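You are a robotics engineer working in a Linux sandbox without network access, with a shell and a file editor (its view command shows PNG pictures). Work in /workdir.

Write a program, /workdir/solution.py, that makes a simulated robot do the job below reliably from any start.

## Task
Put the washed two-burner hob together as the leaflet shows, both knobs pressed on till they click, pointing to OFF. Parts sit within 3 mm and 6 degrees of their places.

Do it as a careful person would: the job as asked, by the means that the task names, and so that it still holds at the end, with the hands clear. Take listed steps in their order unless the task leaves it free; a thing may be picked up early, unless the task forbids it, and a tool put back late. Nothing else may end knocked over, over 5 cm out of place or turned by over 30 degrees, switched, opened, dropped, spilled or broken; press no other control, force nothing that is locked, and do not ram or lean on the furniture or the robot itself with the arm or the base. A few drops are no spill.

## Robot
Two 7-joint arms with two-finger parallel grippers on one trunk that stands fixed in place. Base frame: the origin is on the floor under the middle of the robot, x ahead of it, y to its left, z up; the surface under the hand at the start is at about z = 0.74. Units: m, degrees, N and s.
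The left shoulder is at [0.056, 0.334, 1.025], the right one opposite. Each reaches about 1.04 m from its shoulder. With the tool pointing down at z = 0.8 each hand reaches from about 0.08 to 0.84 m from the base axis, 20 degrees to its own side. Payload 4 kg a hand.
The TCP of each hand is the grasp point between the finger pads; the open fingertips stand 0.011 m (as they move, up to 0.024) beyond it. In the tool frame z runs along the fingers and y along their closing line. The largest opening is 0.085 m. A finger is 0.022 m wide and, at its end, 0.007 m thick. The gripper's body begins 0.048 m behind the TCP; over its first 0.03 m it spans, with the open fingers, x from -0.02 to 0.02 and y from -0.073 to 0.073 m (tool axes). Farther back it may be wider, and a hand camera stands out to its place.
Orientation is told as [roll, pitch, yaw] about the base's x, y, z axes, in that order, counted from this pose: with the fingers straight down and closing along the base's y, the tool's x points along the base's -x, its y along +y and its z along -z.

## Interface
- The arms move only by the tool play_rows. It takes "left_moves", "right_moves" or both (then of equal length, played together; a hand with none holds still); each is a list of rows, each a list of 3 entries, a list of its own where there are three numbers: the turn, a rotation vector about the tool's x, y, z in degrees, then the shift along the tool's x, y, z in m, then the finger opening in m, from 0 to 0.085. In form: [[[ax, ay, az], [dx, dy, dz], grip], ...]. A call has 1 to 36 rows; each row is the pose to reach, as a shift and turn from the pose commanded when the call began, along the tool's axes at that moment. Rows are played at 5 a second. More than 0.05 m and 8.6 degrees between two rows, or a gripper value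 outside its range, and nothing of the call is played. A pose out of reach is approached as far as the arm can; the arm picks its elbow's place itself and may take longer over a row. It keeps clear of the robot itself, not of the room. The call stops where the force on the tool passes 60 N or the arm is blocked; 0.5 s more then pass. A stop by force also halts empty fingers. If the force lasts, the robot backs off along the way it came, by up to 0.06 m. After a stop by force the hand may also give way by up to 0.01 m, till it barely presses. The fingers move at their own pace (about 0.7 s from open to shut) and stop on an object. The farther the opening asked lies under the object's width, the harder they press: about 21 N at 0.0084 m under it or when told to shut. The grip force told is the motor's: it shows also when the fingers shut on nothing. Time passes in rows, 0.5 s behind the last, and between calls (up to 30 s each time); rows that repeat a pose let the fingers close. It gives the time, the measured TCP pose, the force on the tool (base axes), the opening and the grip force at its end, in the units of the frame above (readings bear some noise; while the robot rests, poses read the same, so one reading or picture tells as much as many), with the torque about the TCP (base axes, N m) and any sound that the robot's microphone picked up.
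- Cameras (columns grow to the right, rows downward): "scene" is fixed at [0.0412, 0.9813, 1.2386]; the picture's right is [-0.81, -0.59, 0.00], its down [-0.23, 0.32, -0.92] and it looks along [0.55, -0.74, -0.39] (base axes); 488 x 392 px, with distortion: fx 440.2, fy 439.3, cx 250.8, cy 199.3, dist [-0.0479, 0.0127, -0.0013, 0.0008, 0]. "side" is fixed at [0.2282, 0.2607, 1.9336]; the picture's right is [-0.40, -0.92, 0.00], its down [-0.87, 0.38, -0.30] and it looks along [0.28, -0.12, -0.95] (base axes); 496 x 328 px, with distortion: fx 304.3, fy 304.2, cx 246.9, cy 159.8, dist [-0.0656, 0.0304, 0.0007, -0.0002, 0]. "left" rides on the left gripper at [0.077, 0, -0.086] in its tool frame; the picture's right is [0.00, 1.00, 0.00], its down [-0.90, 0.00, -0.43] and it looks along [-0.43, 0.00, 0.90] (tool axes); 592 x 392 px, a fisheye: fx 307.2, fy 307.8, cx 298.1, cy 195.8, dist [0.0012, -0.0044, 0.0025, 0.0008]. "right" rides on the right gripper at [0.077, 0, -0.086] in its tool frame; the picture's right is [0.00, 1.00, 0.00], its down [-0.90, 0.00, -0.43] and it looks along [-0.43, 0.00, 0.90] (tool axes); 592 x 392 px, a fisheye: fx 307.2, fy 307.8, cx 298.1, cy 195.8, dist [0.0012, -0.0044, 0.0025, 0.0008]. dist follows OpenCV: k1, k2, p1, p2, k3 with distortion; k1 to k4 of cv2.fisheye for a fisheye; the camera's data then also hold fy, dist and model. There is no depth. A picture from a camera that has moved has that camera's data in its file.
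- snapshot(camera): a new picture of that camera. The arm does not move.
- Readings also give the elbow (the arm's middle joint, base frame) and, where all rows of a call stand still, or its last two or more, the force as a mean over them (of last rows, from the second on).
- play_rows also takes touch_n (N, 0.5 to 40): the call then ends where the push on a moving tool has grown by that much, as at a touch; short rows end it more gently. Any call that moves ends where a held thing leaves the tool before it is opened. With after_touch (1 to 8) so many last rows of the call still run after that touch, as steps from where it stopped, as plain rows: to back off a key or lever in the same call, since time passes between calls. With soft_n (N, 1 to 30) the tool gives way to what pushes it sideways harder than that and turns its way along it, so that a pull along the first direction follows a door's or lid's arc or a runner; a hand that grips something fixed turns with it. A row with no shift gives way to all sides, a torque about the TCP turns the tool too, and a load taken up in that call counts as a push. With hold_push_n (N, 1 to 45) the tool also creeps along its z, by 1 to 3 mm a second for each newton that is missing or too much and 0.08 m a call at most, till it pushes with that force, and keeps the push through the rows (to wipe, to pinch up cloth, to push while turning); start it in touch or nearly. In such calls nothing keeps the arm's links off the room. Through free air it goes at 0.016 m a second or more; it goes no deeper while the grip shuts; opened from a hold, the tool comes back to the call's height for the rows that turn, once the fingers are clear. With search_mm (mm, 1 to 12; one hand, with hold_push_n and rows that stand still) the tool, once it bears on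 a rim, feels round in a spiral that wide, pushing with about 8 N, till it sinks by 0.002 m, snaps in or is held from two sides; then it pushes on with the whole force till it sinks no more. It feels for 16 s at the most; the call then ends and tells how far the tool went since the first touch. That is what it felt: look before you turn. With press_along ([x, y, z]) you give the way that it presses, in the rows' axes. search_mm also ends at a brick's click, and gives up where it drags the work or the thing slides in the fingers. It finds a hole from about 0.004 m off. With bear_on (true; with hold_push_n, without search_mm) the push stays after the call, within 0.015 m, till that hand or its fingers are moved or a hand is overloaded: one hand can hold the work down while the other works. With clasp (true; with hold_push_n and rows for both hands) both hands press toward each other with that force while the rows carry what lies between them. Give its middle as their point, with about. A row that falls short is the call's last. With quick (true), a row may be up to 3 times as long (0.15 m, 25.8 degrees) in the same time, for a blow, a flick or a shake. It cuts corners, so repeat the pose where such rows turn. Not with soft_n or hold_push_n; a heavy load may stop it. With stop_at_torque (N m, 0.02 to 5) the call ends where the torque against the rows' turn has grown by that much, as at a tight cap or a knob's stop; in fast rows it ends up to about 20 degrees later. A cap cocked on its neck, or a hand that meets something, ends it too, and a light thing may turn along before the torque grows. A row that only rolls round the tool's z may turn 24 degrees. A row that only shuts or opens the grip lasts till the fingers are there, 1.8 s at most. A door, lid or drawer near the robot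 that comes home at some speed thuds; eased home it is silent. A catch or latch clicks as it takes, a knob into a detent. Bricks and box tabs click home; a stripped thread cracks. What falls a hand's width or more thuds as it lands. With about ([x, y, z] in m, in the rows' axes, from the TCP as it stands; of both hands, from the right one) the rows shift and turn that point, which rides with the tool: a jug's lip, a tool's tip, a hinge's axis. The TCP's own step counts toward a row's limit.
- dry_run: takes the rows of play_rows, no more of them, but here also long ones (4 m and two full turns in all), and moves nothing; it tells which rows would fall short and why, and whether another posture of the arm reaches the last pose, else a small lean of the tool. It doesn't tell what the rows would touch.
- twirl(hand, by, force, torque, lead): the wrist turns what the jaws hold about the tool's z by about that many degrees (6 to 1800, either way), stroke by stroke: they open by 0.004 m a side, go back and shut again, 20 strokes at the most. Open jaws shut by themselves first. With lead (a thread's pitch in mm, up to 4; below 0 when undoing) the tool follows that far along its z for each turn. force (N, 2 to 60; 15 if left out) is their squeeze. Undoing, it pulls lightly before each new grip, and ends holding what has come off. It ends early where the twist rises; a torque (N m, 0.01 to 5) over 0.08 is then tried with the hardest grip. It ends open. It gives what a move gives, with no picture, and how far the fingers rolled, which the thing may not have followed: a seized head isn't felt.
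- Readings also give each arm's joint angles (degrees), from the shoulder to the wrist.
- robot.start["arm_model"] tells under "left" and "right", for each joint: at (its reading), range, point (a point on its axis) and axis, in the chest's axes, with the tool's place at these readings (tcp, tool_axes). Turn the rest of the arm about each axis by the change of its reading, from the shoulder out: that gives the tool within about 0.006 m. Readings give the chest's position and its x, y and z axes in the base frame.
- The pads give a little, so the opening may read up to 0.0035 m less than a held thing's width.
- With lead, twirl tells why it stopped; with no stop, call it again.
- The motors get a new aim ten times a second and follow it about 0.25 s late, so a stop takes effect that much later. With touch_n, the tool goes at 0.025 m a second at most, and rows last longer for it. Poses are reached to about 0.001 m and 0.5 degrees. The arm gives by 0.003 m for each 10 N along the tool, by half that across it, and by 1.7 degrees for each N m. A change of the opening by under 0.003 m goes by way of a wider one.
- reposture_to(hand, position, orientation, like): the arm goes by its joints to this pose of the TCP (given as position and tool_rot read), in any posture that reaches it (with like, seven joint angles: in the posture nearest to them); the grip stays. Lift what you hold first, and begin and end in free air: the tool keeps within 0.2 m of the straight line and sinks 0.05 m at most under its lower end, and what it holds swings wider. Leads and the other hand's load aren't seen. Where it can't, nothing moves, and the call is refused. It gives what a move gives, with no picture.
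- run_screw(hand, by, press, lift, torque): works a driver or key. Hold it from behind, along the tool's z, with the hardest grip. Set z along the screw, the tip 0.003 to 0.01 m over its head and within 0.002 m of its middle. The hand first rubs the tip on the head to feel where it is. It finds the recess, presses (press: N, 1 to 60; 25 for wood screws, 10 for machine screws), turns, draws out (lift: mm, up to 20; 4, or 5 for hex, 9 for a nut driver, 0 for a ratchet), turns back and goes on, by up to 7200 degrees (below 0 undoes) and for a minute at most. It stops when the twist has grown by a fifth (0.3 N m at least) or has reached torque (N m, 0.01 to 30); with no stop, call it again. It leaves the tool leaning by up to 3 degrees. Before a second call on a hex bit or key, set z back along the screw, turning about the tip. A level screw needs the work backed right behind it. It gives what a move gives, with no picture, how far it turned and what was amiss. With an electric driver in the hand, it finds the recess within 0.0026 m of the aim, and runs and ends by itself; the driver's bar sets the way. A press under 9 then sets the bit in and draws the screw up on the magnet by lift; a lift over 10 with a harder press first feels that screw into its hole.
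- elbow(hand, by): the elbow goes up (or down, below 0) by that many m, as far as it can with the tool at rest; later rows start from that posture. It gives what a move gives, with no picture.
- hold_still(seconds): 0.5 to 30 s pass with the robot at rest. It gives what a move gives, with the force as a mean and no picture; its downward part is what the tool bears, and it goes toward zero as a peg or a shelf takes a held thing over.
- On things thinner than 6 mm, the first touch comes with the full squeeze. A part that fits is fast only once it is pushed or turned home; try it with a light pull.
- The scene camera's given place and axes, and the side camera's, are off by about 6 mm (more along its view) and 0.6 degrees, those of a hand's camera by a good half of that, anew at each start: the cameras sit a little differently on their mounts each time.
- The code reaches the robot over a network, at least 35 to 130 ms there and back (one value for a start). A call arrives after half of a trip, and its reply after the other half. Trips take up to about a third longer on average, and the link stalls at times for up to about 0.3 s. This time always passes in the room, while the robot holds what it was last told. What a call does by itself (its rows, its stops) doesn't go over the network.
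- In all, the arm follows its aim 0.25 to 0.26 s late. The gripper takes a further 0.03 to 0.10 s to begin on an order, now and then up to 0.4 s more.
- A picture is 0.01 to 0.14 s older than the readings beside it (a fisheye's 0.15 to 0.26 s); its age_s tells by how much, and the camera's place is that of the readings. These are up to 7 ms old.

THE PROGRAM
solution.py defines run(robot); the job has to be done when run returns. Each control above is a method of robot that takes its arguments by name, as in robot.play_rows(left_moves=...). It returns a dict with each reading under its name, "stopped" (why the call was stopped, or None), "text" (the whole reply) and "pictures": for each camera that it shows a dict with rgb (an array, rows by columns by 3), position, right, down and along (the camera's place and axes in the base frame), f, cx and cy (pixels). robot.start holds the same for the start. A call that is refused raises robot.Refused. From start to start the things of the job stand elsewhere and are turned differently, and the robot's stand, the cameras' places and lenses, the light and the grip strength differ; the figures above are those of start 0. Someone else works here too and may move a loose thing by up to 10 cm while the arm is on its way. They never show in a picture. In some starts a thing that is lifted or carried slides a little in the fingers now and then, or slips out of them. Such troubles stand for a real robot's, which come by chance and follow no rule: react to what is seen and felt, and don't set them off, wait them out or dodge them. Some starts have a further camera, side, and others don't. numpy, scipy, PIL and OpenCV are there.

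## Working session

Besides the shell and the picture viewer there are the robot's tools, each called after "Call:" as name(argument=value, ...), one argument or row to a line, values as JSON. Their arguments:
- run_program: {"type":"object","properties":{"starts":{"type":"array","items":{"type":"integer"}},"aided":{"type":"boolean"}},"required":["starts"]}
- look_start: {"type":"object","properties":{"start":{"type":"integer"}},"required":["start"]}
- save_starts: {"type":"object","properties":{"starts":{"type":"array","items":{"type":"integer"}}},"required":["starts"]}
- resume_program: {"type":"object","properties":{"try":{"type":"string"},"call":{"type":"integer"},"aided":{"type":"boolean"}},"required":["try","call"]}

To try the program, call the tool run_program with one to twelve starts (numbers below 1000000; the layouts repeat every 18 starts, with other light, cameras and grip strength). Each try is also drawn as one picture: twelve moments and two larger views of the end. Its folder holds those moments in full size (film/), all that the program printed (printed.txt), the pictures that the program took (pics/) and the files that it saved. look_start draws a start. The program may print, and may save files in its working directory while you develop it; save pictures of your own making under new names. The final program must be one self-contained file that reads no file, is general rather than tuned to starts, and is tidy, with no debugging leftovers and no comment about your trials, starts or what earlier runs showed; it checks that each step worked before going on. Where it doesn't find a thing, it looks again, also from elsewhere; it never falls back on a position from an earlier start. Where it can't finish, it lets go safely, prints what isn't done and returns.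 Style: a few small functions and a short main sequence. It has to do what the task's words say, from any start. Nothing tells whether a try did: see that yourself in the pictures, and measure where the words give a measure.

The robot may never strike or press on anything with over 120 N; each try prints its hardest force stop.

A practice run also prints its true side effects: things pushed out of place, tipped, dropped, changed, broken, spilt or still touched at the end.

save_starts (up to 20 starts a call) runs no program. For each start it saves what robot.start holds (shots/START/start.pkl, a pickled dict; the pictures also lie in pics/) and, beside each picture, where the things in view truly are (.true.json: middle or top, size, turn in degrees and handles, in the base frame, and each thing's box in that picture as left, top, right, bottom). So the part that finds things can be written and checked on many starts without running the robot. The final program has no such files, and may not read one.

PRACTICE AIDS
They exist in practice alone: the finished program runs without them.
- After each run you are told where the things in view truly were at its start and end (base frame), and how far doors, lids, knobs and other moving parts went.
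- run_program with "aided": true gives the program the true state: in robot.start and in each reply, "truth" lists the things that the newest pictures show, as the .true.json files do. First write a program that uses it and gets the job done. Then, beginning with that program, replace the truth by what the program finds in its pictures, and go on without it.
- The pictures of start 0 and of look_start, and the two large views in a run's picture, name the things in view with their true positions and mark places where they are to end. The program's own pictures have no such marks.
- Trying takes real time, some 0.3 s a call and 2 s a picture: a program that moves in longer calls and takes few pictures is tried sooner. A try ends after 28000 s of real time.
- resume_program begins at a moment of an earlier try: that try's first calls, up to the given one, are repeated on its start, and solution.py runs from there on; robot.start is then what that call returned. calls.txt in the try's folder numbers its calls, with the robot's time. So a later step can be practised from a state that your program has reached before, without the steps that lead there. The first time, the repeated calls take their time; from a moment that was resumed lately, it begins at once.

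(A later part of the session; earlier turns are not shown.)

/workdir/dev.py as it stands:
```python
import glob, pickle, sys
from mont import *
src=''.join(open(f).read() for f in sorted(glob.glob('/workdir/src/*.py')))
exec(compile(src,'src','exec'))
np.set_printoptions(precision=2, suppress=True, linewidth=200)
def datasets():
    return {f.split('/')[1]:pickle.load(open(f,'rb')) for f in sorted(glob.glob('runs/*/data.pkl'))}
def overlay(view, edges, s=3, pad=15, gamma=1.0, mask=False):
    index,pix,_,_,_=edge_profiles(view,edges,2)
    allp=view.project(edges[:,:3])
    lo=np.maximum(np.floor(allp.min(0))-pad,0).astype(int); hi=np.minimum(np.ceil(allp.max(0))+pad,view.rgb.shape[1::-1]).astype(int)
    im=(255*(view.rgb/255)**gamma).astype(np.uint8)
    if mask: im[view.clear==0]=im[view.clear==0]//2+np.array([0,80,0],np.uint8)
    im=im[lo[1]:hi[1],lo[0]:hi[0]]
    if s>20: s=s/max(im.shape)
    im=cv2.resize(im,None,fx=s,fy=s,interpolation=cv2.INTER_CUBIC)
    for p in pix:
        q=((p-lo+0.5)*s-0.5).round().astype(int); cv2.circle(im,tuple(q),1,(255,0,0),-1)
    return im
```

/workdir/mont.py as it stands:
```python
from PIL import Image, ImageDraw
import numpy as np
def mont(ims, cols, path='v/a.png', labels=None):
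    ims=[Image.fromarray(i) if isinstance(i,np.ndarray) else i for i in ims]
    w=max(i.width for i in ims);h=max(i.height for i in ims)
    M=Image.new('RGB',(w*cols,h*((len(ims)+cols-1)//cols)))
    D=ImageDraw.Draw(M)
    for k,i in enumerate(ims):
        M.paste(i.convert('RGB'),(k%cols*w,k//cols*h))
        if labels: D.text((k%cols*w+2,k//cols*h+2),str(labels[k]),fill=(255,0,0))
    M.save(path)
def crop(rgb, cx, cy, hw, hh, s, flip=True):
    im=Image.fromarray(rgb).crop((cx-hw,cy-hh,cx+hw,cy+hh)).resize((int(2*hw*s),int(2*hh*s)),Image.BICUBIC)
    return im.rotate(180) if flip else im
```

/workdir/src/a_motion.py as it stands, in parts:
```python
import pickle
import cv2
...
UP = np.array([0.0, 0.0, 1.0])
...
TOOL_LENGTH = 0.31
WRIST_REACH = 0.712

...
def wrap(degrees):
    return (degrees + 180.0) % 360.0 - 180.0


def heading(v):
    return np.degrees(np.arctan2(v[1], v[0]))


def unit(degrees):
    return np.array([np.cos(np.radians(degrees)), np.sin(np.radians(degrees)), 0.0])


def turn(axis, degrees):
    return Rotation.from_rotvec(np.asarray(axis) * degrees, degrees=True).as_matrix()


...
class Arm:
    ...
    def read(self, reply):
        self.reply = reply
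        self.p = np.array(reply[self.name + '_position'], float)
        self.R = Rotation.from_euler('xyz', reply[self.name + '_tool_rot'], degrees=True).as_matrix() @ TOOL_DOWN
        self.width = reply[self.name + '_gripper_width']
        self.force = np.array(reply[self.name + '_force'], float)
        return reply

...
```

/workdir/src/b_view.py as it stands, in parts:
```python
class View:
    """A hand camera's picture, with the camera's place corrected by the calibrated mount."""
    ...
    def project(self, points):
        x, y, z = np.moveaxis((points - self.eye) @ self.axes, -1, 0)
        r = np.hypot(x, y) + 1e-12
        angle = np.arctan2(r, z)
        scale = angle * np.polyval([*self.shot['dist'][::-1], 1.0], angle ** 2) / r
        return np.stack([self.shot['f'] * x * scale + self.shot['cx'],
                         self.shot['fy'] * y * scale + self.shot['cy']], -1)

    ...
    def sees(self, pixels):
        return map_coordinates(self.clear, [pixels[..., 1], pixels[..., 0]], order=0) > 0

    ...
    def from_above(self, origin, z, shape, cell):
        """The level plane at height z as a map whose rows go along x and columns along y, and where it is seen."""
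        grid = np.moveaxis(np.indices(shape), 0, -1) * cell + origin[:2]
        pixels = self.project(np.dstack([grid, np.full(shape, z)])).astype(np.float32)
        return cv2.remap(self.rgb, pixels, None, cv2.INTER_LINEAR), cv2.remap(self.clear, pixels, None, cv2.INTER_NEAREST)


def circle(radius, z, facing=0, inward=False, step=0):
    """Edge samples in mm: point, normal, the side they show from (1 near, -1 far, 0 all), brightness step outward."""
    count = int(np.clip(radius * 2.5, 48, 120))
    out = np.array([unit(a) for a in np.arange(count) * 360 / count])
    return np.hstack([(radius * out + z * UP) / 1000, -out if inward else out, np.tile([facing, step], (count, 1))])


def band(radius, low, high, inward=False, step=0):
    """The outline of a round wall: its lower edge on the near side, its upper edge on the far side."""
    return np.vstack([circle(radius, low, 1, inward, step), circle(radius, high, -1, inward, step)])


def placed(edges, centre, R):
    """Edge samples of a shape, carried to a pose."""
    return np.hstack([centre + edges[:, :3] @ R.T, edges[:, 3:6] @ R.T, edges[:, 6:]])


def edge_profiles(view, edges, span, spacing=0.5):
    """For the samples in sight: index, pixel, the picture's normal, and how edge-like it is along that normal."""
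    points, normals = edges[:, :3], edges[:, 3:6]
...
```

View /workdir/v/a.png

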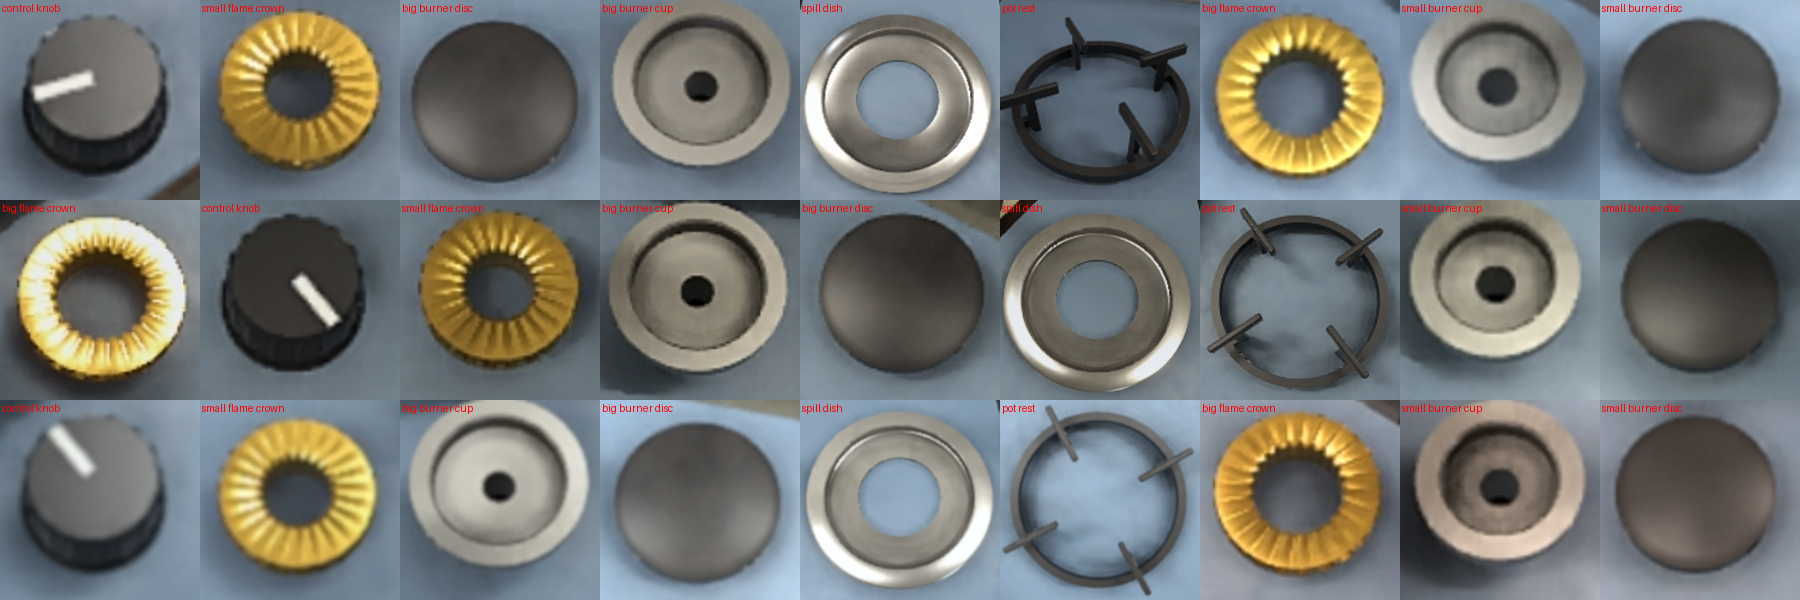

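```bash
cd /workdir && python - <<'E'
s=open('src/b_view.py').read()
a=s.index('def circle(');b=s.index('def placed(')
s=s[:a]+'''def circle(radius, z, facing=0, inward=False, step=0):
    """Edge samples in mm: point, normal, the side they show from (1 near, -1 far, 0 all), brightness step outward."""
    count = int(np.clip(radius * 3, 20, 120))
    out = np.array([unit(a) for a in np.arange(count) * 360 / count])
    return np.hstack([(radius * out + z * UP) / 1000, -out if inward else out, np.tile([facing, step], (count, 1))])


def band(radius, low, high, inward=False):
    """The outline of a round wall: its lower edge on the near side, its upper edge on the far side."""
    return np.vstack([circle(radius, low, 1, inward), circle(radius, high, -1, inward)])


def spoke(angle, start, end, half_width, z, facing=0, step=0):
    """The two long edges of a bar that points away from the middle."""
    return np.array([[*((r * unit(angle) + half_width * unit(angle + side) + z * UP) / 1000), *unit(angle + side),
                      facing, step] for r in np.linspace(start, end, 12) for side in (-90, 90)])


'''+s[b:]
open('src/b_view.py','w').write(s)
E
cat > src/c_parts.py <<'E'


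@dataclass(eq=False)
class Kind:
    """A kind of part. Lengths in m, heights from the part's foot; rings and spokes are its edge samples."""
    name: str
    family: str
    radius: float
    height: float
    rings: np.ndarray
    spokes: np.ndarray

    @property
    def edges(self):
        return np.vstack([self.rings, self.spokes])


def kind(name, radius, height, rings, spokes=()):
    return Kind(name, name.split()[-1], radius / 1000, height / 1000, np.vstack(rings), np.reshape(spokes, (-1, 8)))


KINDS = {k.name: k for k in [
    kind('big cup', 30, 37, [circle(30, 37, -1), circle(30, 27, 1), circle(23.3, 37), circle(5.8, 27.2, step=1)]),
    kind('small cup', 24, 37, [circle(24, 37, -1), circle(24, 27, 1), circle(17.4, 37), circle(5.8, 27.2, step=1)]),
    kind('big crown', 30, 17, [circle(29.3, 16.6, -1), circle(30, 6, 1), circle(16.4, 16.6, -1, True)]),
    kind('small crown', 24, 17, [circle(23.4, 16.6, -1), circle(24, 6, 1), circle(11.5, 16.6, -1, True)]),
    kind('big disc', 30, 14, [band(30, 5.5, 11.6)]),
    kind('small disc', 24, 14, [band(24, 5.5, 11.6)]),
    kind('dish', 78, 13, [circle(77.8, 12), circle(62.65, 12), circle(34.5, 1)]),
    kind('rest', 73, 46, [band(73, 8.3, 18), band(66, 8.3, 18, True)],
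         [spoke(a, 38, 62, 2.45, z, facing) for a in (0, 90, 180, 270) for z, facing in ((38, 1), (45.7, -1))]),
    kind('knob', 17, 22, [circle(15.3, 22), circle(17.2, 0, 1)], [spoke(0, 2, 13, 1.5, 22, step=-1)])]}


@dataclass(eq=False)
class Part:
    """A part as seen: the middle of its foot, its axes, and the share of its edges that were found."""
    kind: Kind
    p: np.ndarray
    R: np.ndarray
    share: float


def edge_field(view, origin, z, shape):
    """The edges on the level plane at height z, as complex numbers: twice their direction, and a strength below 1."""
    colours, seen = view.from_above(origin, z, shape, CELL)
    colours = cv2.GaussianBlur(colours, (0, 0), 0.7)
    slope = (cv2.Sobel(colours, -1, 0, 1) + 1j * cv2.Sobel(colours, -1, 1, 0)) / 8
    return seen * np.sum(slope ** 2, 2) / (np.sum(np.abs(slope) ** 2, 2) + 25)


def shape_scores(view, shapes, origin, shape):
    """For each shape a map of how well its edges match the picture when it stands on the level of origin."""
    fields, scores = {}, []
    for edges in shapes:
        levels, cells = np.round(edges[:, 2] / 0.002), np.round(edges[:, :2] / CELL).astype(int)
        size = np.abs(cells).max()
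        weights = np.where(edges[:, 6] == 0, 1.0, 0.5)
        score = np.zeros(shape, np.float32)
        for level in set(levels):
            if level not in fields:
                fields[level] = edge_field(view, origin, origin[2] + 0.002 * level, shape)
            stencil = np.zeros((2 * size + 1, 2 * size + 1), np.complex64)
            np.add.at(stencil, tuple((cells + size).T), (levels == level) * (edges[:, 3] + 1j * edges[:, 4]) ** 2)
            for half in (np.real, np.imag):
                score += cv2.filter2D(half(fields[level]).copy(), -1, half(stencil).copy(), borderType=cv2.BORDER_CONSTANT)
        scores.append(score / weights.sum())
    return scores


def peaks(score, origin, least, count):
    """The places of a score map's highest peaks."""
    cells = np.argwhere((score == maximum_filter(score, 9)) & (score > least))
    cells = cells[np.argsort(-score[tuple(cells.T)])][:count]
    return [origin + np.append(cell * CELL, 0) for cell in cells]


def ring_colours(view, p, R, radius, z, count=72):
    """The colours all round a circle of a part; not a number where the hand hides them."""
    ring = np.array([radius * unit(a) + z * UP for a in np.arange(count) * 360 / count])
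    pixels = view.project(p + ring @ R.T)
    return np.where(view.sees(pixels)[:, None], view.colours(pixels), np.nan)
E
sed -i 's/^import pickle/import pickle\nfrom dataclasses import dataclass/; s/^WRIST_REACH = 0.712/WRIST_REACH = 0.712\nCELL = 0.0015/' src/a_motion.py
cat >> dev.py <<'E'
def kname(n):
    w=n.split()
    return (w[0]+' ' if w[0] in('big','small') else '')+w[-1]
def truth_parts(T):
    return [(kname(t['name']),np.array([t['centre'][0],t['centre'][1],t['foot_top_z'][0]]),t) for t in T if 'hob' not in t['name']]
E
cat > t4.py <<'E'
exec(open('dev.py').read())
import time
D=datasets(); C=pickle.load(open('cal.pkl','rb'))
for run in ['008_start0','009_start13']:
  d=D[run]; TP=truth_parts(d['truth'])
  for key in ['left_survey0','left_survey1','right_survey0','right_survey3']:
    s=d[key]; v=View(s,np.array(C[run,s['arm']][:6]))
    t0=time.time()
    origin=np.array([s['tcp'][0]-0.25,s['tcp'][1]-0.35,0.74]); shape=(400,467)
    S=shape_scores(v,[k.rings for k in KINDS.values()],origin,shape)
    print(run,key,round(time.time()-t0,2))
    for k,sc in zip(KINDS.values(),S):
      out=[]
      for p in peaks(sc,origin,0.3,4):
        n,q,_=min(TP,key=lambda t:np.linalg.norm(t[1]-p)); dd=np.linalg.norm(q-p)
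        c=tuple(np.round((p-origin)[:2]/CELL).astype(int))
        out.append(f"{sc[c]:.2f} {'*' if n==k.name and dd<0.01 else ''}{n if dd<0.03 else '-'}({dd*1000:.0f})")
      print('   ',k.name,out)
E
python t4.py
```

```text
008_start0 left_survey0 0.64
    big cup ['1.21 big crown(12)', '0.99 big disc(18)', '0.99 small crown(12)', '0.86 small disc(28)']
    small cup ['1.30 *small cup(3)', '1.21 big crown(9)', '1.16 small crown(11)', '1.08 small disc(27)']
    big crown ['1.80 *big crown(5)', '1.32 small crown(4)', '1.15 big disc(3)', '1.04 small cup(14)']
    small crown ['1.71 *small crown(2)', '1.61 big crown(3)', '1.51 small cup(20)', '1.43 -(256)']
    big disc ['1.90 big crown(5)', '1.73 *big disc(3)', '1.42 small crown(4)', '1.03 -(258)']
    small disc ['1.85 small cup(20)', '1.81 small crown(4)', '1.76 big crown(5)', '1.73 -(258)']
    dish ['0.36 big disc(5)', '0.35 big crown(3)']
    rest ['0.58 -(41)', '0.58 -(41)', '0.55 small cup(23)', '0.50 -(35)']
    knob ['1.06 big crown(1)', '0.93 *knob(3)', '0.88 small crown(4)', '0.84 *knob(1)']
008_start0 left_survey1 0.47
    big cup ['1.30 *big cup(2)', '1.01 big disc(6)', '0.95 small crown(13)', '0.81 dish(25)']
    small cup ['1.30 big cup(1)', '1.20 small crown(8)', '0.67 knob(25)', '0.58 -(31)']
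    big crown ['1.55 big cup(13)', '1.36 small crown(6)', '1.27 big disc(2)', '0.82 dish(6)']
    small crown ['1.84 *small crown(4)', '1.41 big cup(12)', '0.93 knob(6)', '0.77 big disc(16)']
    big disc ['1.76 *big disc(2)', '1.65 big cup(11)', '1.43 small crown(5)', '1.09 dish(9)']
    small disc ['1.93 small crown(5)', '1.65 big cup(12)', '1.19 knob(6)', '0.93 big disc(11)']
    dish ['0.69 *dish(2)', '0.42 dish(17)', '0.40 dish(13)', '0.32 big disc(2)']
    rest ['0.97 dish(18)', '0.53 -(32)', '0.43 -(46)', '0.42 -(34)']
    knob ['0.97 small crown(6)', '0.91 *knob(3)', '0.77 big disc(16)', '0.70 big cup(11)']
008_start0 right_survey0 0.44
    big cup ['1.16 big crown(8)', '1.02 small cup(3)', '0.87 small disc(10)', '0.83 dish(18)']
    small cup ['1.39 *small cup(2)', '1.28 small disc(9)', '1.00 big crown(15)', '0.97 big crown(11)']
    big crown ['1.85 *big crown(1)', '1.40 small cup(5)', '1.31 small disc(4)', '0.98 -(260)']
    small crown ['1.71 small disc(1)', '1.68 small cup(8)', '1.42 -(263)', '1.41 big crown(8)']
    big disc ['1.86 big crown(3)', '1.45 small cup(7)', '1.35 small disc(4)', '1.15 dish(6)']
    small disc ['1.81 *small disc(1)', '1.79 small cup(8)', '1.56 big crown(8)', '1.55 big crown(8)']
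    dish ['0.84 *dish(2)', '0.36 big crown(2)']
    rest ['1.33 dish(15)', '1.26 dish(11)', '0.55 -(39)', '0.54 -(41)']
    knob ['1.03 big crown(2)', '1.00 small cup(8)', '0.96 small disc(6)', '0.88 *knob(3)']
008_start0 right_survey3 0.45
    big cup ['0.65 -(344)', '0.65 -(398)', '0.62 -(285)', '0.61 -(278)']
    small cup ['1.12 -(233)', '0.93 -(213)', '0.88 -(279)', '0.71 -(346)']
    big crown ['1.00 -(295)', '0.95 -(356)', '0.91 -(219)', '0.89 -(243)']
    small crown ['1.60 -(239)', '1.19 -(226)', '1.16 -(290)', '0.92 -(380)']
    big disc ['1.04 -(222)', '1.02 -(295)', '1.02 -(378)', '1.02 -(32)']
    small disc ['1.65 -(242)', '1.42 -(228)', '1.31 -(289)', '0.97 -(381)']
    dish ['0.50 rest(2)', '0.50 rest(17)', '0.49 rest(9)', '0.48 -(250)']
    rest ['1.38 *rest(1)', '0.96 -(239)', '0.82 dish(5)', '0.75 -(260)']
    knob ['1.01 -(240)', '0.82 -(226)', '0.71 -(293)', '0.56 -(352)']
009_start13 left_survey0 0.46
    big cup ['1.26 *big cup(1)', '1.17 big crown(11)', '0.92 small crown(11)', '0.91 small disc(29)']
    small cup ['1.29 *small cup(2)', '1.24 big crown(11)', '1.22 big cup(1)', '1.14 small crown(9)']
    big crown ['1.91 *big crown(1)', '1.49 big cup(15)', '1.23 small crown(6)', '1.21 small crown(5)']
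    small crown ['1.73 *small crown(1)', '1.59 big crown(6)', '1.57 small cup(13)', '1.45 big cup(13)']
    big disc ['1.93 big crown(1)', '1.67 big cup(18)', '1.32 small crown(4)', '0.98 small disc(8)']
    small disc ['1.85 small cup(15)', '1.85 small crown(4)', '1.77 big crown(7)', '1.52 big cup(17)']
    dish ['0.38 *dish(4)', '0.37 -(227)', '0.33 dish(21)', '0.31 big cup(27)']
    rest ['0.80 -(227)', '0.70 dish(24)', '0.54 -(36)', '0.52 -(233)']
    knob ['1.11 big crown(3)', '0.98 *knob(2)', '0.97 *knob(3)', '0.88 small crown(2)']
009_start13 left_survey1 0.45
    big cup ['1.37 *big cup(1)', '0.97 big disc(7)', '0.83 small crown(15)', '0.75 dish(20)']
    small cup ['1.18 big cup(1)', '1.12 small crown(9)', '0.87 -(223)', '0.58 knob(24)']
    big crown ['1.61 big cup(5)', '1.38 big disc(3)', '1.32 small crown(8)', '0.83 -(239)']
    small crown ['1.83 *small crown(2)', '1.51 big cup(7)', '1.41 big cup(3)', '1.12 -(236)']
    big disc ['1.79 big cup(4)', '1.78 *big disc(3)', '1.28 small crown(7)', '1.05 big cup(19)']
    small disc ['1.92 small crown(3)', '1.69 big cup(7)', '1.35 -(247)', '0.88 knob(8)']
    dish ['0.83 *dish(3)', '0.49 dish(19)', '0.49 dish(19)', '0.33 big cup(9)']
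    rest ['1.35 dish(13)', '1.26 dish(15)', '0.72 *rest(4)', '0.59 -(38)']
    knob ['1.09 small crown(2)', '0.85 *knob(4)', '0.81 big cup(8)', '0.81 *knob(5)']
009_start13 right_survey0 0.47
    big cup ['1.06 big crown(12)', '0.86 small cup(4)', '0.79 small disc(11)', '0.75 dish(22)']
    small cup ['1.40 *small cup(1)', '1.25 small disc(10)', '0.92 big crown(17)', '0.91 big crown(11)']
    big crown ['1.69 *big crown(2)', '1.38 small cup(5)', '1.21 small disc(7)', '1.20 small disc(7)']
    small crown ['1.66 small disc(1)', '1.65 small cup(7)', '1.27 big crown(6)', '1.26 big crown(7)']
    big disc ['1.71 big crown(5)', '1.39 small cup(7)', '1.26 small disc(6)', '0.97 dish(10)']
    small disc ['1.78 small cup(7)', '1.75 *small disc(1)', '1.47 big crown(10)', '1.34 big crown(7)']
    dish ['0.82 *dish(2)', '0.45 dish(16)', '0.33 big crown(7)']
    rest ['1.30 dish(12)', '1.29 dish(17)', '1.28 dish(17)', '0.45 -(149)']
    knob ['0.98 small cup(8)', '0.96 small disc(6)', '0.87 big crown(2)', '0.86 *knob(2)']
009_start13 right_survey3 0.49
    big cup ['0.93 dish(6)', '0.57 -(50)', '0.49 -(234)', '0.49 -(225)']
    small cup ['1.05 -(225)', '0.63 -(323)', '0.57 -(394)', '0.51 dish(16)']
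    big crown ['0.91 dish(6)', '0.83 -(235)', '0.80 -(37)', '0.75 -(222)']
    small crown ['1.38 -(229)', '0.94 -(338)', '0.75 -(410)', '0.73 dish(14)']
    big disc ['1.16 dish(6)', '1.05 -(35)', '0.75 -(235)', '0.75 -(334)']
    small disc ['1.56 -(229)', '1.07 -(341)', '0.91 -(42)', '0.88 dish(14)']
    dish ['0.74 *dish(1)', '0.49 rest(2)', '0.45 -(235)', '0.43 rest(20)']
    rest ['1.38 *rest(1)', '1.20 dish(6)', '1.18 dish(3)', '0.79 -(231)']
    knob ['0.90 -(228)', '0.72 -(341)', '0.60 -(411)', '0.57 -(435)']
```

```bash
cd /workdir && python - <<'E'
s=open('src/c_parts.py').read()
s=s.replace('''    return seen * np.sum(slope ** 2, 2) / (np.sum(np.abs(slope) ** 2, 2) + 25)
''','''    energy = np.sum(np.abs(slope) ** 2, 2)
    return seen * np.sum(slope ** 2, 2) / (cv2.dilate(energy, np.ones((3, 3), np.uint8)) + 16)
''')
s+='''

def face_tones(view, kind, p, R):
    """The colour of a part's top near its rim, and the brightness of its middle and of what lies round the middle."""
    rings = [(0.87 * kind.radius, kind.height - 0.002 * (kind.family == 'disc')), (0.002, kind.height - 0.01 * (kind.family == 'cup')),
             (0.0095, kind.height - 0.01 * (kind.family == 'cup'))]
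    return [ring_colours(view, p, R, r, z) for r, z in rings]


def looks_like(view, kind, p, R):
    """Whether the colours at a pose are those of this kind of part."""
    if kind.family in ('dish', 'rest'):
        return True
    rim, middle, round_middle = face_tones(view, kind, p, R)
    if np.isnan(rim[:, 0]).mean() > 0.5 or np.isnan(round_middle).any():
        return False
    red, green, blue = np.nanmedian(rim, 0)
    brass = (min(red, green) - blue) / (green + 1) > 0.3
    middle, round_middle = middle.mean(), round_middle.mean(1)
    holed = middle < 0.62 * np.median(round_middle)
    marked = gaussian_filter1d(round_middle, 1, mode='wrap').max() > 1.25 * np.percentile(round_middle, 80) + 5
    return {'crown': brass, 'cup': holed and not brass, 'disc': not (brass or holed or marked),
            'knob': marked and not brass}[kind.family]


def spoke_turn(view, kind, p, R):
    """How far a knob's mark or a rest's arms are turned from the x axis of R."""
    if kind.family == 'knob':
        tones = sum(ring_colours(view, p, R, r, kind.height, 120).mean(1) for r in (0.006, 0.009, 0.012))
        return 3.0 * np.argmax(gaussian_filter1d(np.nan_to_num(tones), 2, mode='wrap'))
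    angles = np.arange(0, 90, 2.0)
    strengths = [np.sum(np.minimum(edge_profiles(view, placed(kind.spokes, p, R @ turn(UP, a)), 0.5)[4].max(1), 25))
                 for a in angles]
    return angles[np.argmax(strengths)]


def measure(views, kind, p, R, spread, spans=(4, 2.5, 1.5)):
    """Fit a part's pose. spread tells how unsure it is: shifts along and turns about the axes of R."""
    def pose(x):
        return p + R @ x[:3], R @ turn(x[3:], 1.0)

    x, share = fit(views, lambda x: placed(kind.edges, *pose(x)), np.zeros(6), spread, spans)
    return Part(kind, *pose(x), share)


def find_parts(view, kinds, centre, reach, allowed=lambda p: True):
    """The parts that stand on the level of centre, up to reach away from it along x and y."""
    origin = centre - np.array([reach, reach, 0.0])
    shape = (int(2 * reach / CELL),) * 2
    found = []
    for kind, score in zip(kinds, shape_scores(view, [k.rings for k in kinds], origin, shape)):
        for p in peaks(score, origin, 0.3, 12):
            R = np.eye(3)
            if allowed(p) and looks_like(view, kind, p, R):
                if len(kind.spokes):
                    R = turn(UP, spoke_turn(view, kind, p, R))
                part = measure([view], kind, p, R, [0.003, 0.003, 0.001, 0.1, 0.1, 5])
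                if looks_like(view, kind, part.p, part.R):
                    found.append(part)
    return found
'''
open('src/c_parts.py','w').write(s)
E
cat > t4.py <<'E'
exec(open('dev.py').read())
import time
D=datasets(); C=pickle.load(open('cal.pkl','rb'))
for run in ['008_start0','009_start13']:
  d=D[run]; TP=truth_parts(d['truth'])
  hob=np.array([t for t in d['truth'] if 'hob' in t['name']][0]['centre'])
  allowed=lambda p: p[0]<hob[0]-0.15 or abs(p[1]-hob[1])>0.27
  for key in ['left_survey0','left_survey1','right_survey0','right_survey3']:
    s=d[key]; v=View(s,np.array(C[run,s['arm']][:6]))
    t0=time.time()
    F=find_parts(v,list(KINDS.values()),np.array([s['tcp'][0]+0.05,s['tcp'][1],0.74]),0.33,allowed)
    print(run,key,round(time.time()-t0,2))
    for k in KINDS.values():
      out=[]
      for f in sorted([f for f in F if f.kind is k],key=lambda f:-f.share)[:5]:
        n,q,_=min(TP,key=lambda t:np.linalg.norm(t[1]-f.p)); dd=np.linalg.norm(q-f.p)
        out.append(f"{f.share:.2f} {'*' if n==k.name and dd<0.01 else ''}{n if dd<0.03 else '-'}({dd*1000:.0f})")
      if out: print('   ',k.name,out)
E
python t4.py
```

```text
008_start0 left_survey0 2.04
    big cup ['0.63 small cup(2)']
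    small cup ['0.96 *small cup(1)']
    small crown ['0.99 *small crown(2)', '0.47 big crown(7)']
    big disc ['1.00 *big disc(3)', '0.98 big crown(5)', '0.43 small cup(22)', '0.40 small crown(5)', '0.36 small cup(3)']
    small disc ['0.89 small cup(21)', '0.51 -(133)', '0.50 big crown(13)', '0.49 knob(6)', '0.44 big crown(7)']
    rest ['0.33 small cup(25)', '0.33 -(40)', '0.32 -(34)', '0.31 -(43)', '0.30 -(49)']
    knob ['0.86 *knob(2)', '0.80 *knob(2)']
008_start0 left_survey1 1.28
    big cup ['0.97 *big cup(2)']
    small cup ['0.53 big cup(3)', '0.49 small crown(10)']
    big disc ['0.94 *big disc(2)', '0.73 dish(8)', '0.57 big cup(13)', '0.49 -(127)', '0.48 -(121)']
    small disc ['0.93 big cup(13)', '0.53 small crown(9)', '0.51 big disc(6)', '0.50 knob(7)', '0.49 big disc(13)']
    dish ['0.96 *dish(1)', '0.45 dish(18)']
    rest ['0.45 dish(17)', '0.23 -(33)', '0.21 -(35)']
    knob ['0.94 *knob(2)']
008_start0 right_survey0 1.57
    small cup ['0.83 *small cup(0)']
    big crown ['0.94 *big crown(2)']
    small crown ['0.56 big crown(8)', '0.45 big crown(5)']
    big disc ['0.66 dish(5)', '0.58 dish(6)', '0.51 small cup(16)', '0.48 small disc(6)', '0.48 small disc(7)']
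    small disc ['0.97 *small disc(1)', '0.47 small cup(13)', '0.32 -(95)']
    dish ['0.85 *dish(1)', '0.37 dish(16)']
    rest ['0.46 rest(15)', '0.39 dish(15)', '0.36 dish(12)', '0.31 -(40)', '0.31 -(106)']
    knob ['0.90 *knob(1)', '0.85 *knob(2)']
008_start0 right_survey3 0.75
    small cup ['0.38 -(62)']
    big disc ['0.48 rest(29)']
    small disc ['0.50 -(113)', '0.39 -(36)']
    dish ['0.97 *dish(1)', '0.43 rest(1)', '0.32 rest(17)']
    rest ['0.86 *rest(2)', '0.48 dish(5)', '0.45 dish(12)']
009_start13 left_survey0 1.47
    big cup ['0.95 *big cup(2)', '0.63 small cup(3)']
    small cup ['0.97 *small cup(2)', '0.66 big cup(2)', '0.40 small cup(30)']
    small crown ['0.94 *small crown(2)']
    big disc ['1.00 big crown(1)', '0.66 dish(9)', '0.56 small cup(22)', '0.47 small cup(22)', '0.46 small cup(6)']
    small disc ['0.85 small cup(17)', '0.76 *small disc(10)', '0.72 big cup(20)', '0.56 big crown(5)', '0.47 big crown(15)']
    rest ['0.41 dish(22)', '0.37 -(36)', '0.35 -(38)', '0.34 -(37)', '0.33 big cup(30)']
    knob ['0.78 *knob(2)', '0.76 *knob(3)']
009_start13 left_survey1 2.1
    big cup ['0.82 *big cup(1)', '0.43 small crown(3)', '0.42 small crown(11)']
    small cup ['0.55 big cup(2)']
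    big disc ['0.98 *big disc(2)', '0.61 big cup(21)', '0.58 small crown(5)', '0.56 dish(8)', '0.52 -(32)']
    small disc ['0.94 small crown(3)', '0.56 big disc(8)', '0.51 -(71)', '0.49 small crown(11)', '0.49 big cup(26)']
    dish ['0.94 *dish(2)', '0.42 dish(14)', '0.41 dish(20)', '0.39 dish(17)']
    rest ['0.87 *rest(3)', '0.43 dish(11)', '0.42 dish(13)', '0.40 dish(8)', '0.36 -(36)']
    knob ['0.87 *knob(3)', '0.87 *knob(3)']
009_start13 right_survey0 1.57
    big cup ['0.53 small cup(2)']
    small cup ['0.85 *small cup(1)']
    big crown ['0.96 *big crown(1)']
    small crown ['0.52 big crown(6)', '0.45 big crown(7)']
    big disc ['0.61 dish(7)', '0.50 small disc(7)', '0.48 -(50)', '0.43 small disc(7)', '0.41 big crown(15)']
    small disc ['0.97 *small disc(1)', '0.61 small cup(13)', '0.40 dish(14)', '0.36 dish(14)', '0.35 -(44)']
    dish ['0.91 *dish(1)', '0.44 dish(17)']
    rest ['0.43 dish(17)', '0.38 dish(12)', '0.35 dish(13)']
    knob ['0.88 *knob(1)']
009_start13 right_survey3 1.58
    small cup ['0.43 -(64)']
    big disc ['0.57 dish(4)', '0.49 -(36)', '0.41 -(43)', '0.40 -(47)', '0.39 -(104)']
    small disc ['0.49 -(53)', '0.46 dish(12)', '0.44 -(44)', '0.43 -(35)', '0.42 dish(12)']
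    dish ['0.94 *dish(1)', '0.44 rest(3)', '0.40 rest(14)']
    rest ['0.86 *rest(2)', '0.44 dish(3)', '0.36 dish(6)', '0.35 rest(23)', '0.29 -(121)']
```

```bash
cd /workdir && cat > t5.py <<'E'
exec(open('dev.py').read())
D=datasets(); C=pickle.load(open('cal.pkl','rb'))
from collections import defaultdict
F=defaultdict(list)
def feats(v,k,p):
    face=np.array([ring_colours(v,p,np.eye(3),f*k.radius,k.height-0.002*(k.family=='disc'),36) for f in np.linspace(0.05,0.85,9)])
    if np.isnan(face).any(): return None
    r,g,b=np.moveaxis(face[-3:],-1,0)
    yel=np.percentile((np.minimum(r,g)-b)/(g+1),75)
    tone=np.log(face.mean(2)+15)
    rough=np.percentile(np.abs(np.diff(tone,2,axis=0)).max(0),75)
    _,mid,rm=face_tones(v,k,p,np.eye(3)); rm=rm.mean(1)
    return [yel,rough,mid.mean()/np.median(rm),gaussian_filter1d(rm,1,mode='wrap').max()/(np.percentile(rm,80)+4),np.median(face)]
for run,d in D.items():
  TP=truth_parts(d['truth'])
  for key,s in d.items():
    if key=='truth' or (run,s['arm']) not in C: continue
    v=View(s,np.array(C[run,s['arm']][:6]))
    for n,q,t in TP:
      k=KINDS[n]
      if k.family in('dish','rest'): continue
      sight=q-v.eye
      if np.hypot(*sight[:2])/-sight[2]>0.85 or not v.sees(v.project(q[None]))[0]: continue
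      if v.eye[0]>q[0]+0.03: continue
      if feats(v,k,q) is None: continue
      R=turn(UP,t['yaw']+90)
      P=measure([v],k,q,R,[0.002,0.002,0.001,0.1,0.1,5])
      f=feats(v,k,P.p)
      if f: F[n].append(f+[P.share,*((P.p-q)*1000),wrap(heading(P.R[:,0])-t['yaw']-90)])
for n,f in sorted(F.items()):
    f=np.array(f); print(n,len(f)); print(np.percentile(f,[0,3,50,97,100],axis=0))
E
python t5.py
```

```text
big crown 24
[[  0.27   0.49   1.05   0.98  61.7    0.63  -1.5   -1.37  -0.76  -5.65]
 [  0.3    0.54   1.06   0.98  64.93   0.69  -1.38  -1.12  -0.74  -4.94]
 [  0.48   0.81   1.21   1.03 102.61   0.87  -0.4   -0.54  -0.12   0.  ]
 [  0.63   0.96   1.45   1.09 126.03   0.94   1.3    1.42   1.     5.66]
 [  0.64   0.97   1.5    1.11 128.72   0.95   1.33   1.44   1.18  10.97]]
big cup 26
[[  0.04   0.69   0.07   0.97  69.72   0.72  -1.46  -1.83  -0.98  -5.61]
 [  0.04   0.85   0.07   0.98  95.81   0.76  -1.35  -1.82  -0.94  -2.65]
 [  0.1    1.34   0.21   0.99 161.95   0.88  -0.47  -0.03  -0.39   0.6 ]
 [  0.15   1.94   0.37   1.01 219.79   0.99   1.11   1.3    0.69   3.14]
 [  0.15   2.05   0.42   1.01 227.27   0.99   1.28   1.61   0.8    4.54]]
big disc 24
[[  0.04   0.04   0.93   0.98  48.53   0.81  -2.25  -2.74  -0.59  -3.55]
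 [  0.04   0.04   0.95   0.98  49.44   0.86  -1.99  -2.21  -0.5   -3.13]
 [  0.07   0.05   1.04   1.03  76.6    0.99   0.05  -0.83  -0.12  -0.  ]
 [  0.1    0.07   1.11   1.06 100.93   1.     1.75   0.86   0.5    1.94]
 [  0.11   0.07   1.11   1.06 104.91   1.     1.77   1.15   0.56   3.42]]
knob 59
[[ -0.05   0.17   1.06   1.34  31.98   0.63  -2.76  -1.77  -0.91  -4.84]
 [ -0.02   0.2    1.1    1.38  39.93   0.65  -2.5   -1.58  -0.58  -4.64]
 [  0.04   0.53   1.3    1.86 100.88   0.76  -0.26  -0.28   0.04  -0.29]
 [  0.08   0.86   1.76   4.04 155.83   0.91   2.03   1.47   0.98   3.54]
 [  0.09   0.99   1.98   4.1  164.59   0.92   2.38   1.52   1.12   5.51]]
small crown 31
[[  0.04   0.32   0.57   0.92  34.88   0.57  -1.91  -1.6   -0.77  -8.11]
 [  0.08   0.46   0.57   1.01  43.66   0.7   -1.66  -1.59  -0.69  -7.43]
 [  0.41   0.78   0.83   1.23  96.18   0.91  -0.24  -0.41  -0.49   3.09]
 [  0.66   1.04   1.2    1.53 135.2    1.     1.14   0.48   0.08  12.4 ]
 [  0.66   1.15   1.32   1.53 141.66   1.     1.18   0.49   0.28  12.53]]
small cup 24
[[  0.     0.58   0.04   0.98  96.6    0.77  -1.99  -0.92  -0.08  -3.81]
 [  0.03   0.77   0.08   0.98  98.69   0.8   -1.32  -0.81  -0.08  -1.56]
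 [  0.07   1.27   0.24   1.01 153.94   0.88  -0.13  -0.27   0.19   0.  ]
 [  0.13   1.92   0.37   1.05 233.05   0.98   0.74   1.32   0.97   0.39]
 [  0.13   2.17   0.42   1.05 254.05   1.     1.21   1.41   1.02   1.22]]
small disc 21
[[  0.01   0.04   0.88   0.98  49.97   0.9   -0.77  -1.37  -0.04  -0.06]
 [  0.01   0.04   0.89   0.98  54.57   0.91  -0.75  -1.24   0.06  -0.06]
 [  0.07   0.06   1.1    1.05  93.82   0.97  -0.17  -0.31   0.35   0.  ]
 [  0.1    0.09   1.17   1.11 127.65   1.     0.34   1.2    0.72   0.04]
 [  0.1    0.09   1.18   1.12 134.96   1.     0.38   1.42   0.79   0.06]]
```

```bash
cd /workdir && cat >> t5.py <<'E'
ims=[];labs=[]
for run,d in D.items():
  TP=truth_parts(d['truth'])
  for key,s in d.items():
    if key=='truth' or (run,s['arm']) not in C: continue
    v=View(s,np.array(C[run,s['arm']][:6]))
    for n,q,t in TP:
      k=KINDS[n]
      if n!='small crown': continue
      sight=q-v.eye
      if np.hypot(*sight[:2])/-sight[2]>0.85 or not v.sees(v.project(q[None]))[0]: continue
      if v.eye[0]>q[0]+0.03: continue
      f=feats(v,k,q)
      if f and f[0]<0.25: ims.append(overlay(v,placed(k.edges,q,np.eye(3)),s=1,pad=600,mask=True)); labs.append(run+key)
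L=pickle.load(open('runs/006_start11/leaf.pkl','rb'))
print(L.keys())
for k in L:
  if k.endswith('_hand'):
    s=L[k]; s['width']=s['w']; v=View(s,np.zeros(6)); im=s['rgb'].copy(); im=(255*(im/255)**0.5).astype(np.uint8); im[v.clear==0]=im[v.clear==0]//2+np.array([0,80,0],np.uint8); ims.append(im); labs.append(k)
mont(ims,3,labels=labs)
E
python t5.py | tail -1
```

```text
dict_keys(['big burner cup_pre', 'big burner cup_hand', 'big burner cup_0', 'big burner cup_1', 'small flame crown_pre', 'small flame crown_hand', 'small flame crown_0', 'small flame crown_1', 'big burner disc_pre', 'big burner disc_hand', 'big burner disc_0', 'big burner disc_1', 'control knob_pre', 'control knob_hand', 'control knob_0', 'control knob_1', 'spill dish_pre', 'spill dish_hand', 'spill dish_0', 'spill dish_1', 'pot rest_pre', 'pot rest_hand', 'pot rest_0', 'pot rest_1'])
```

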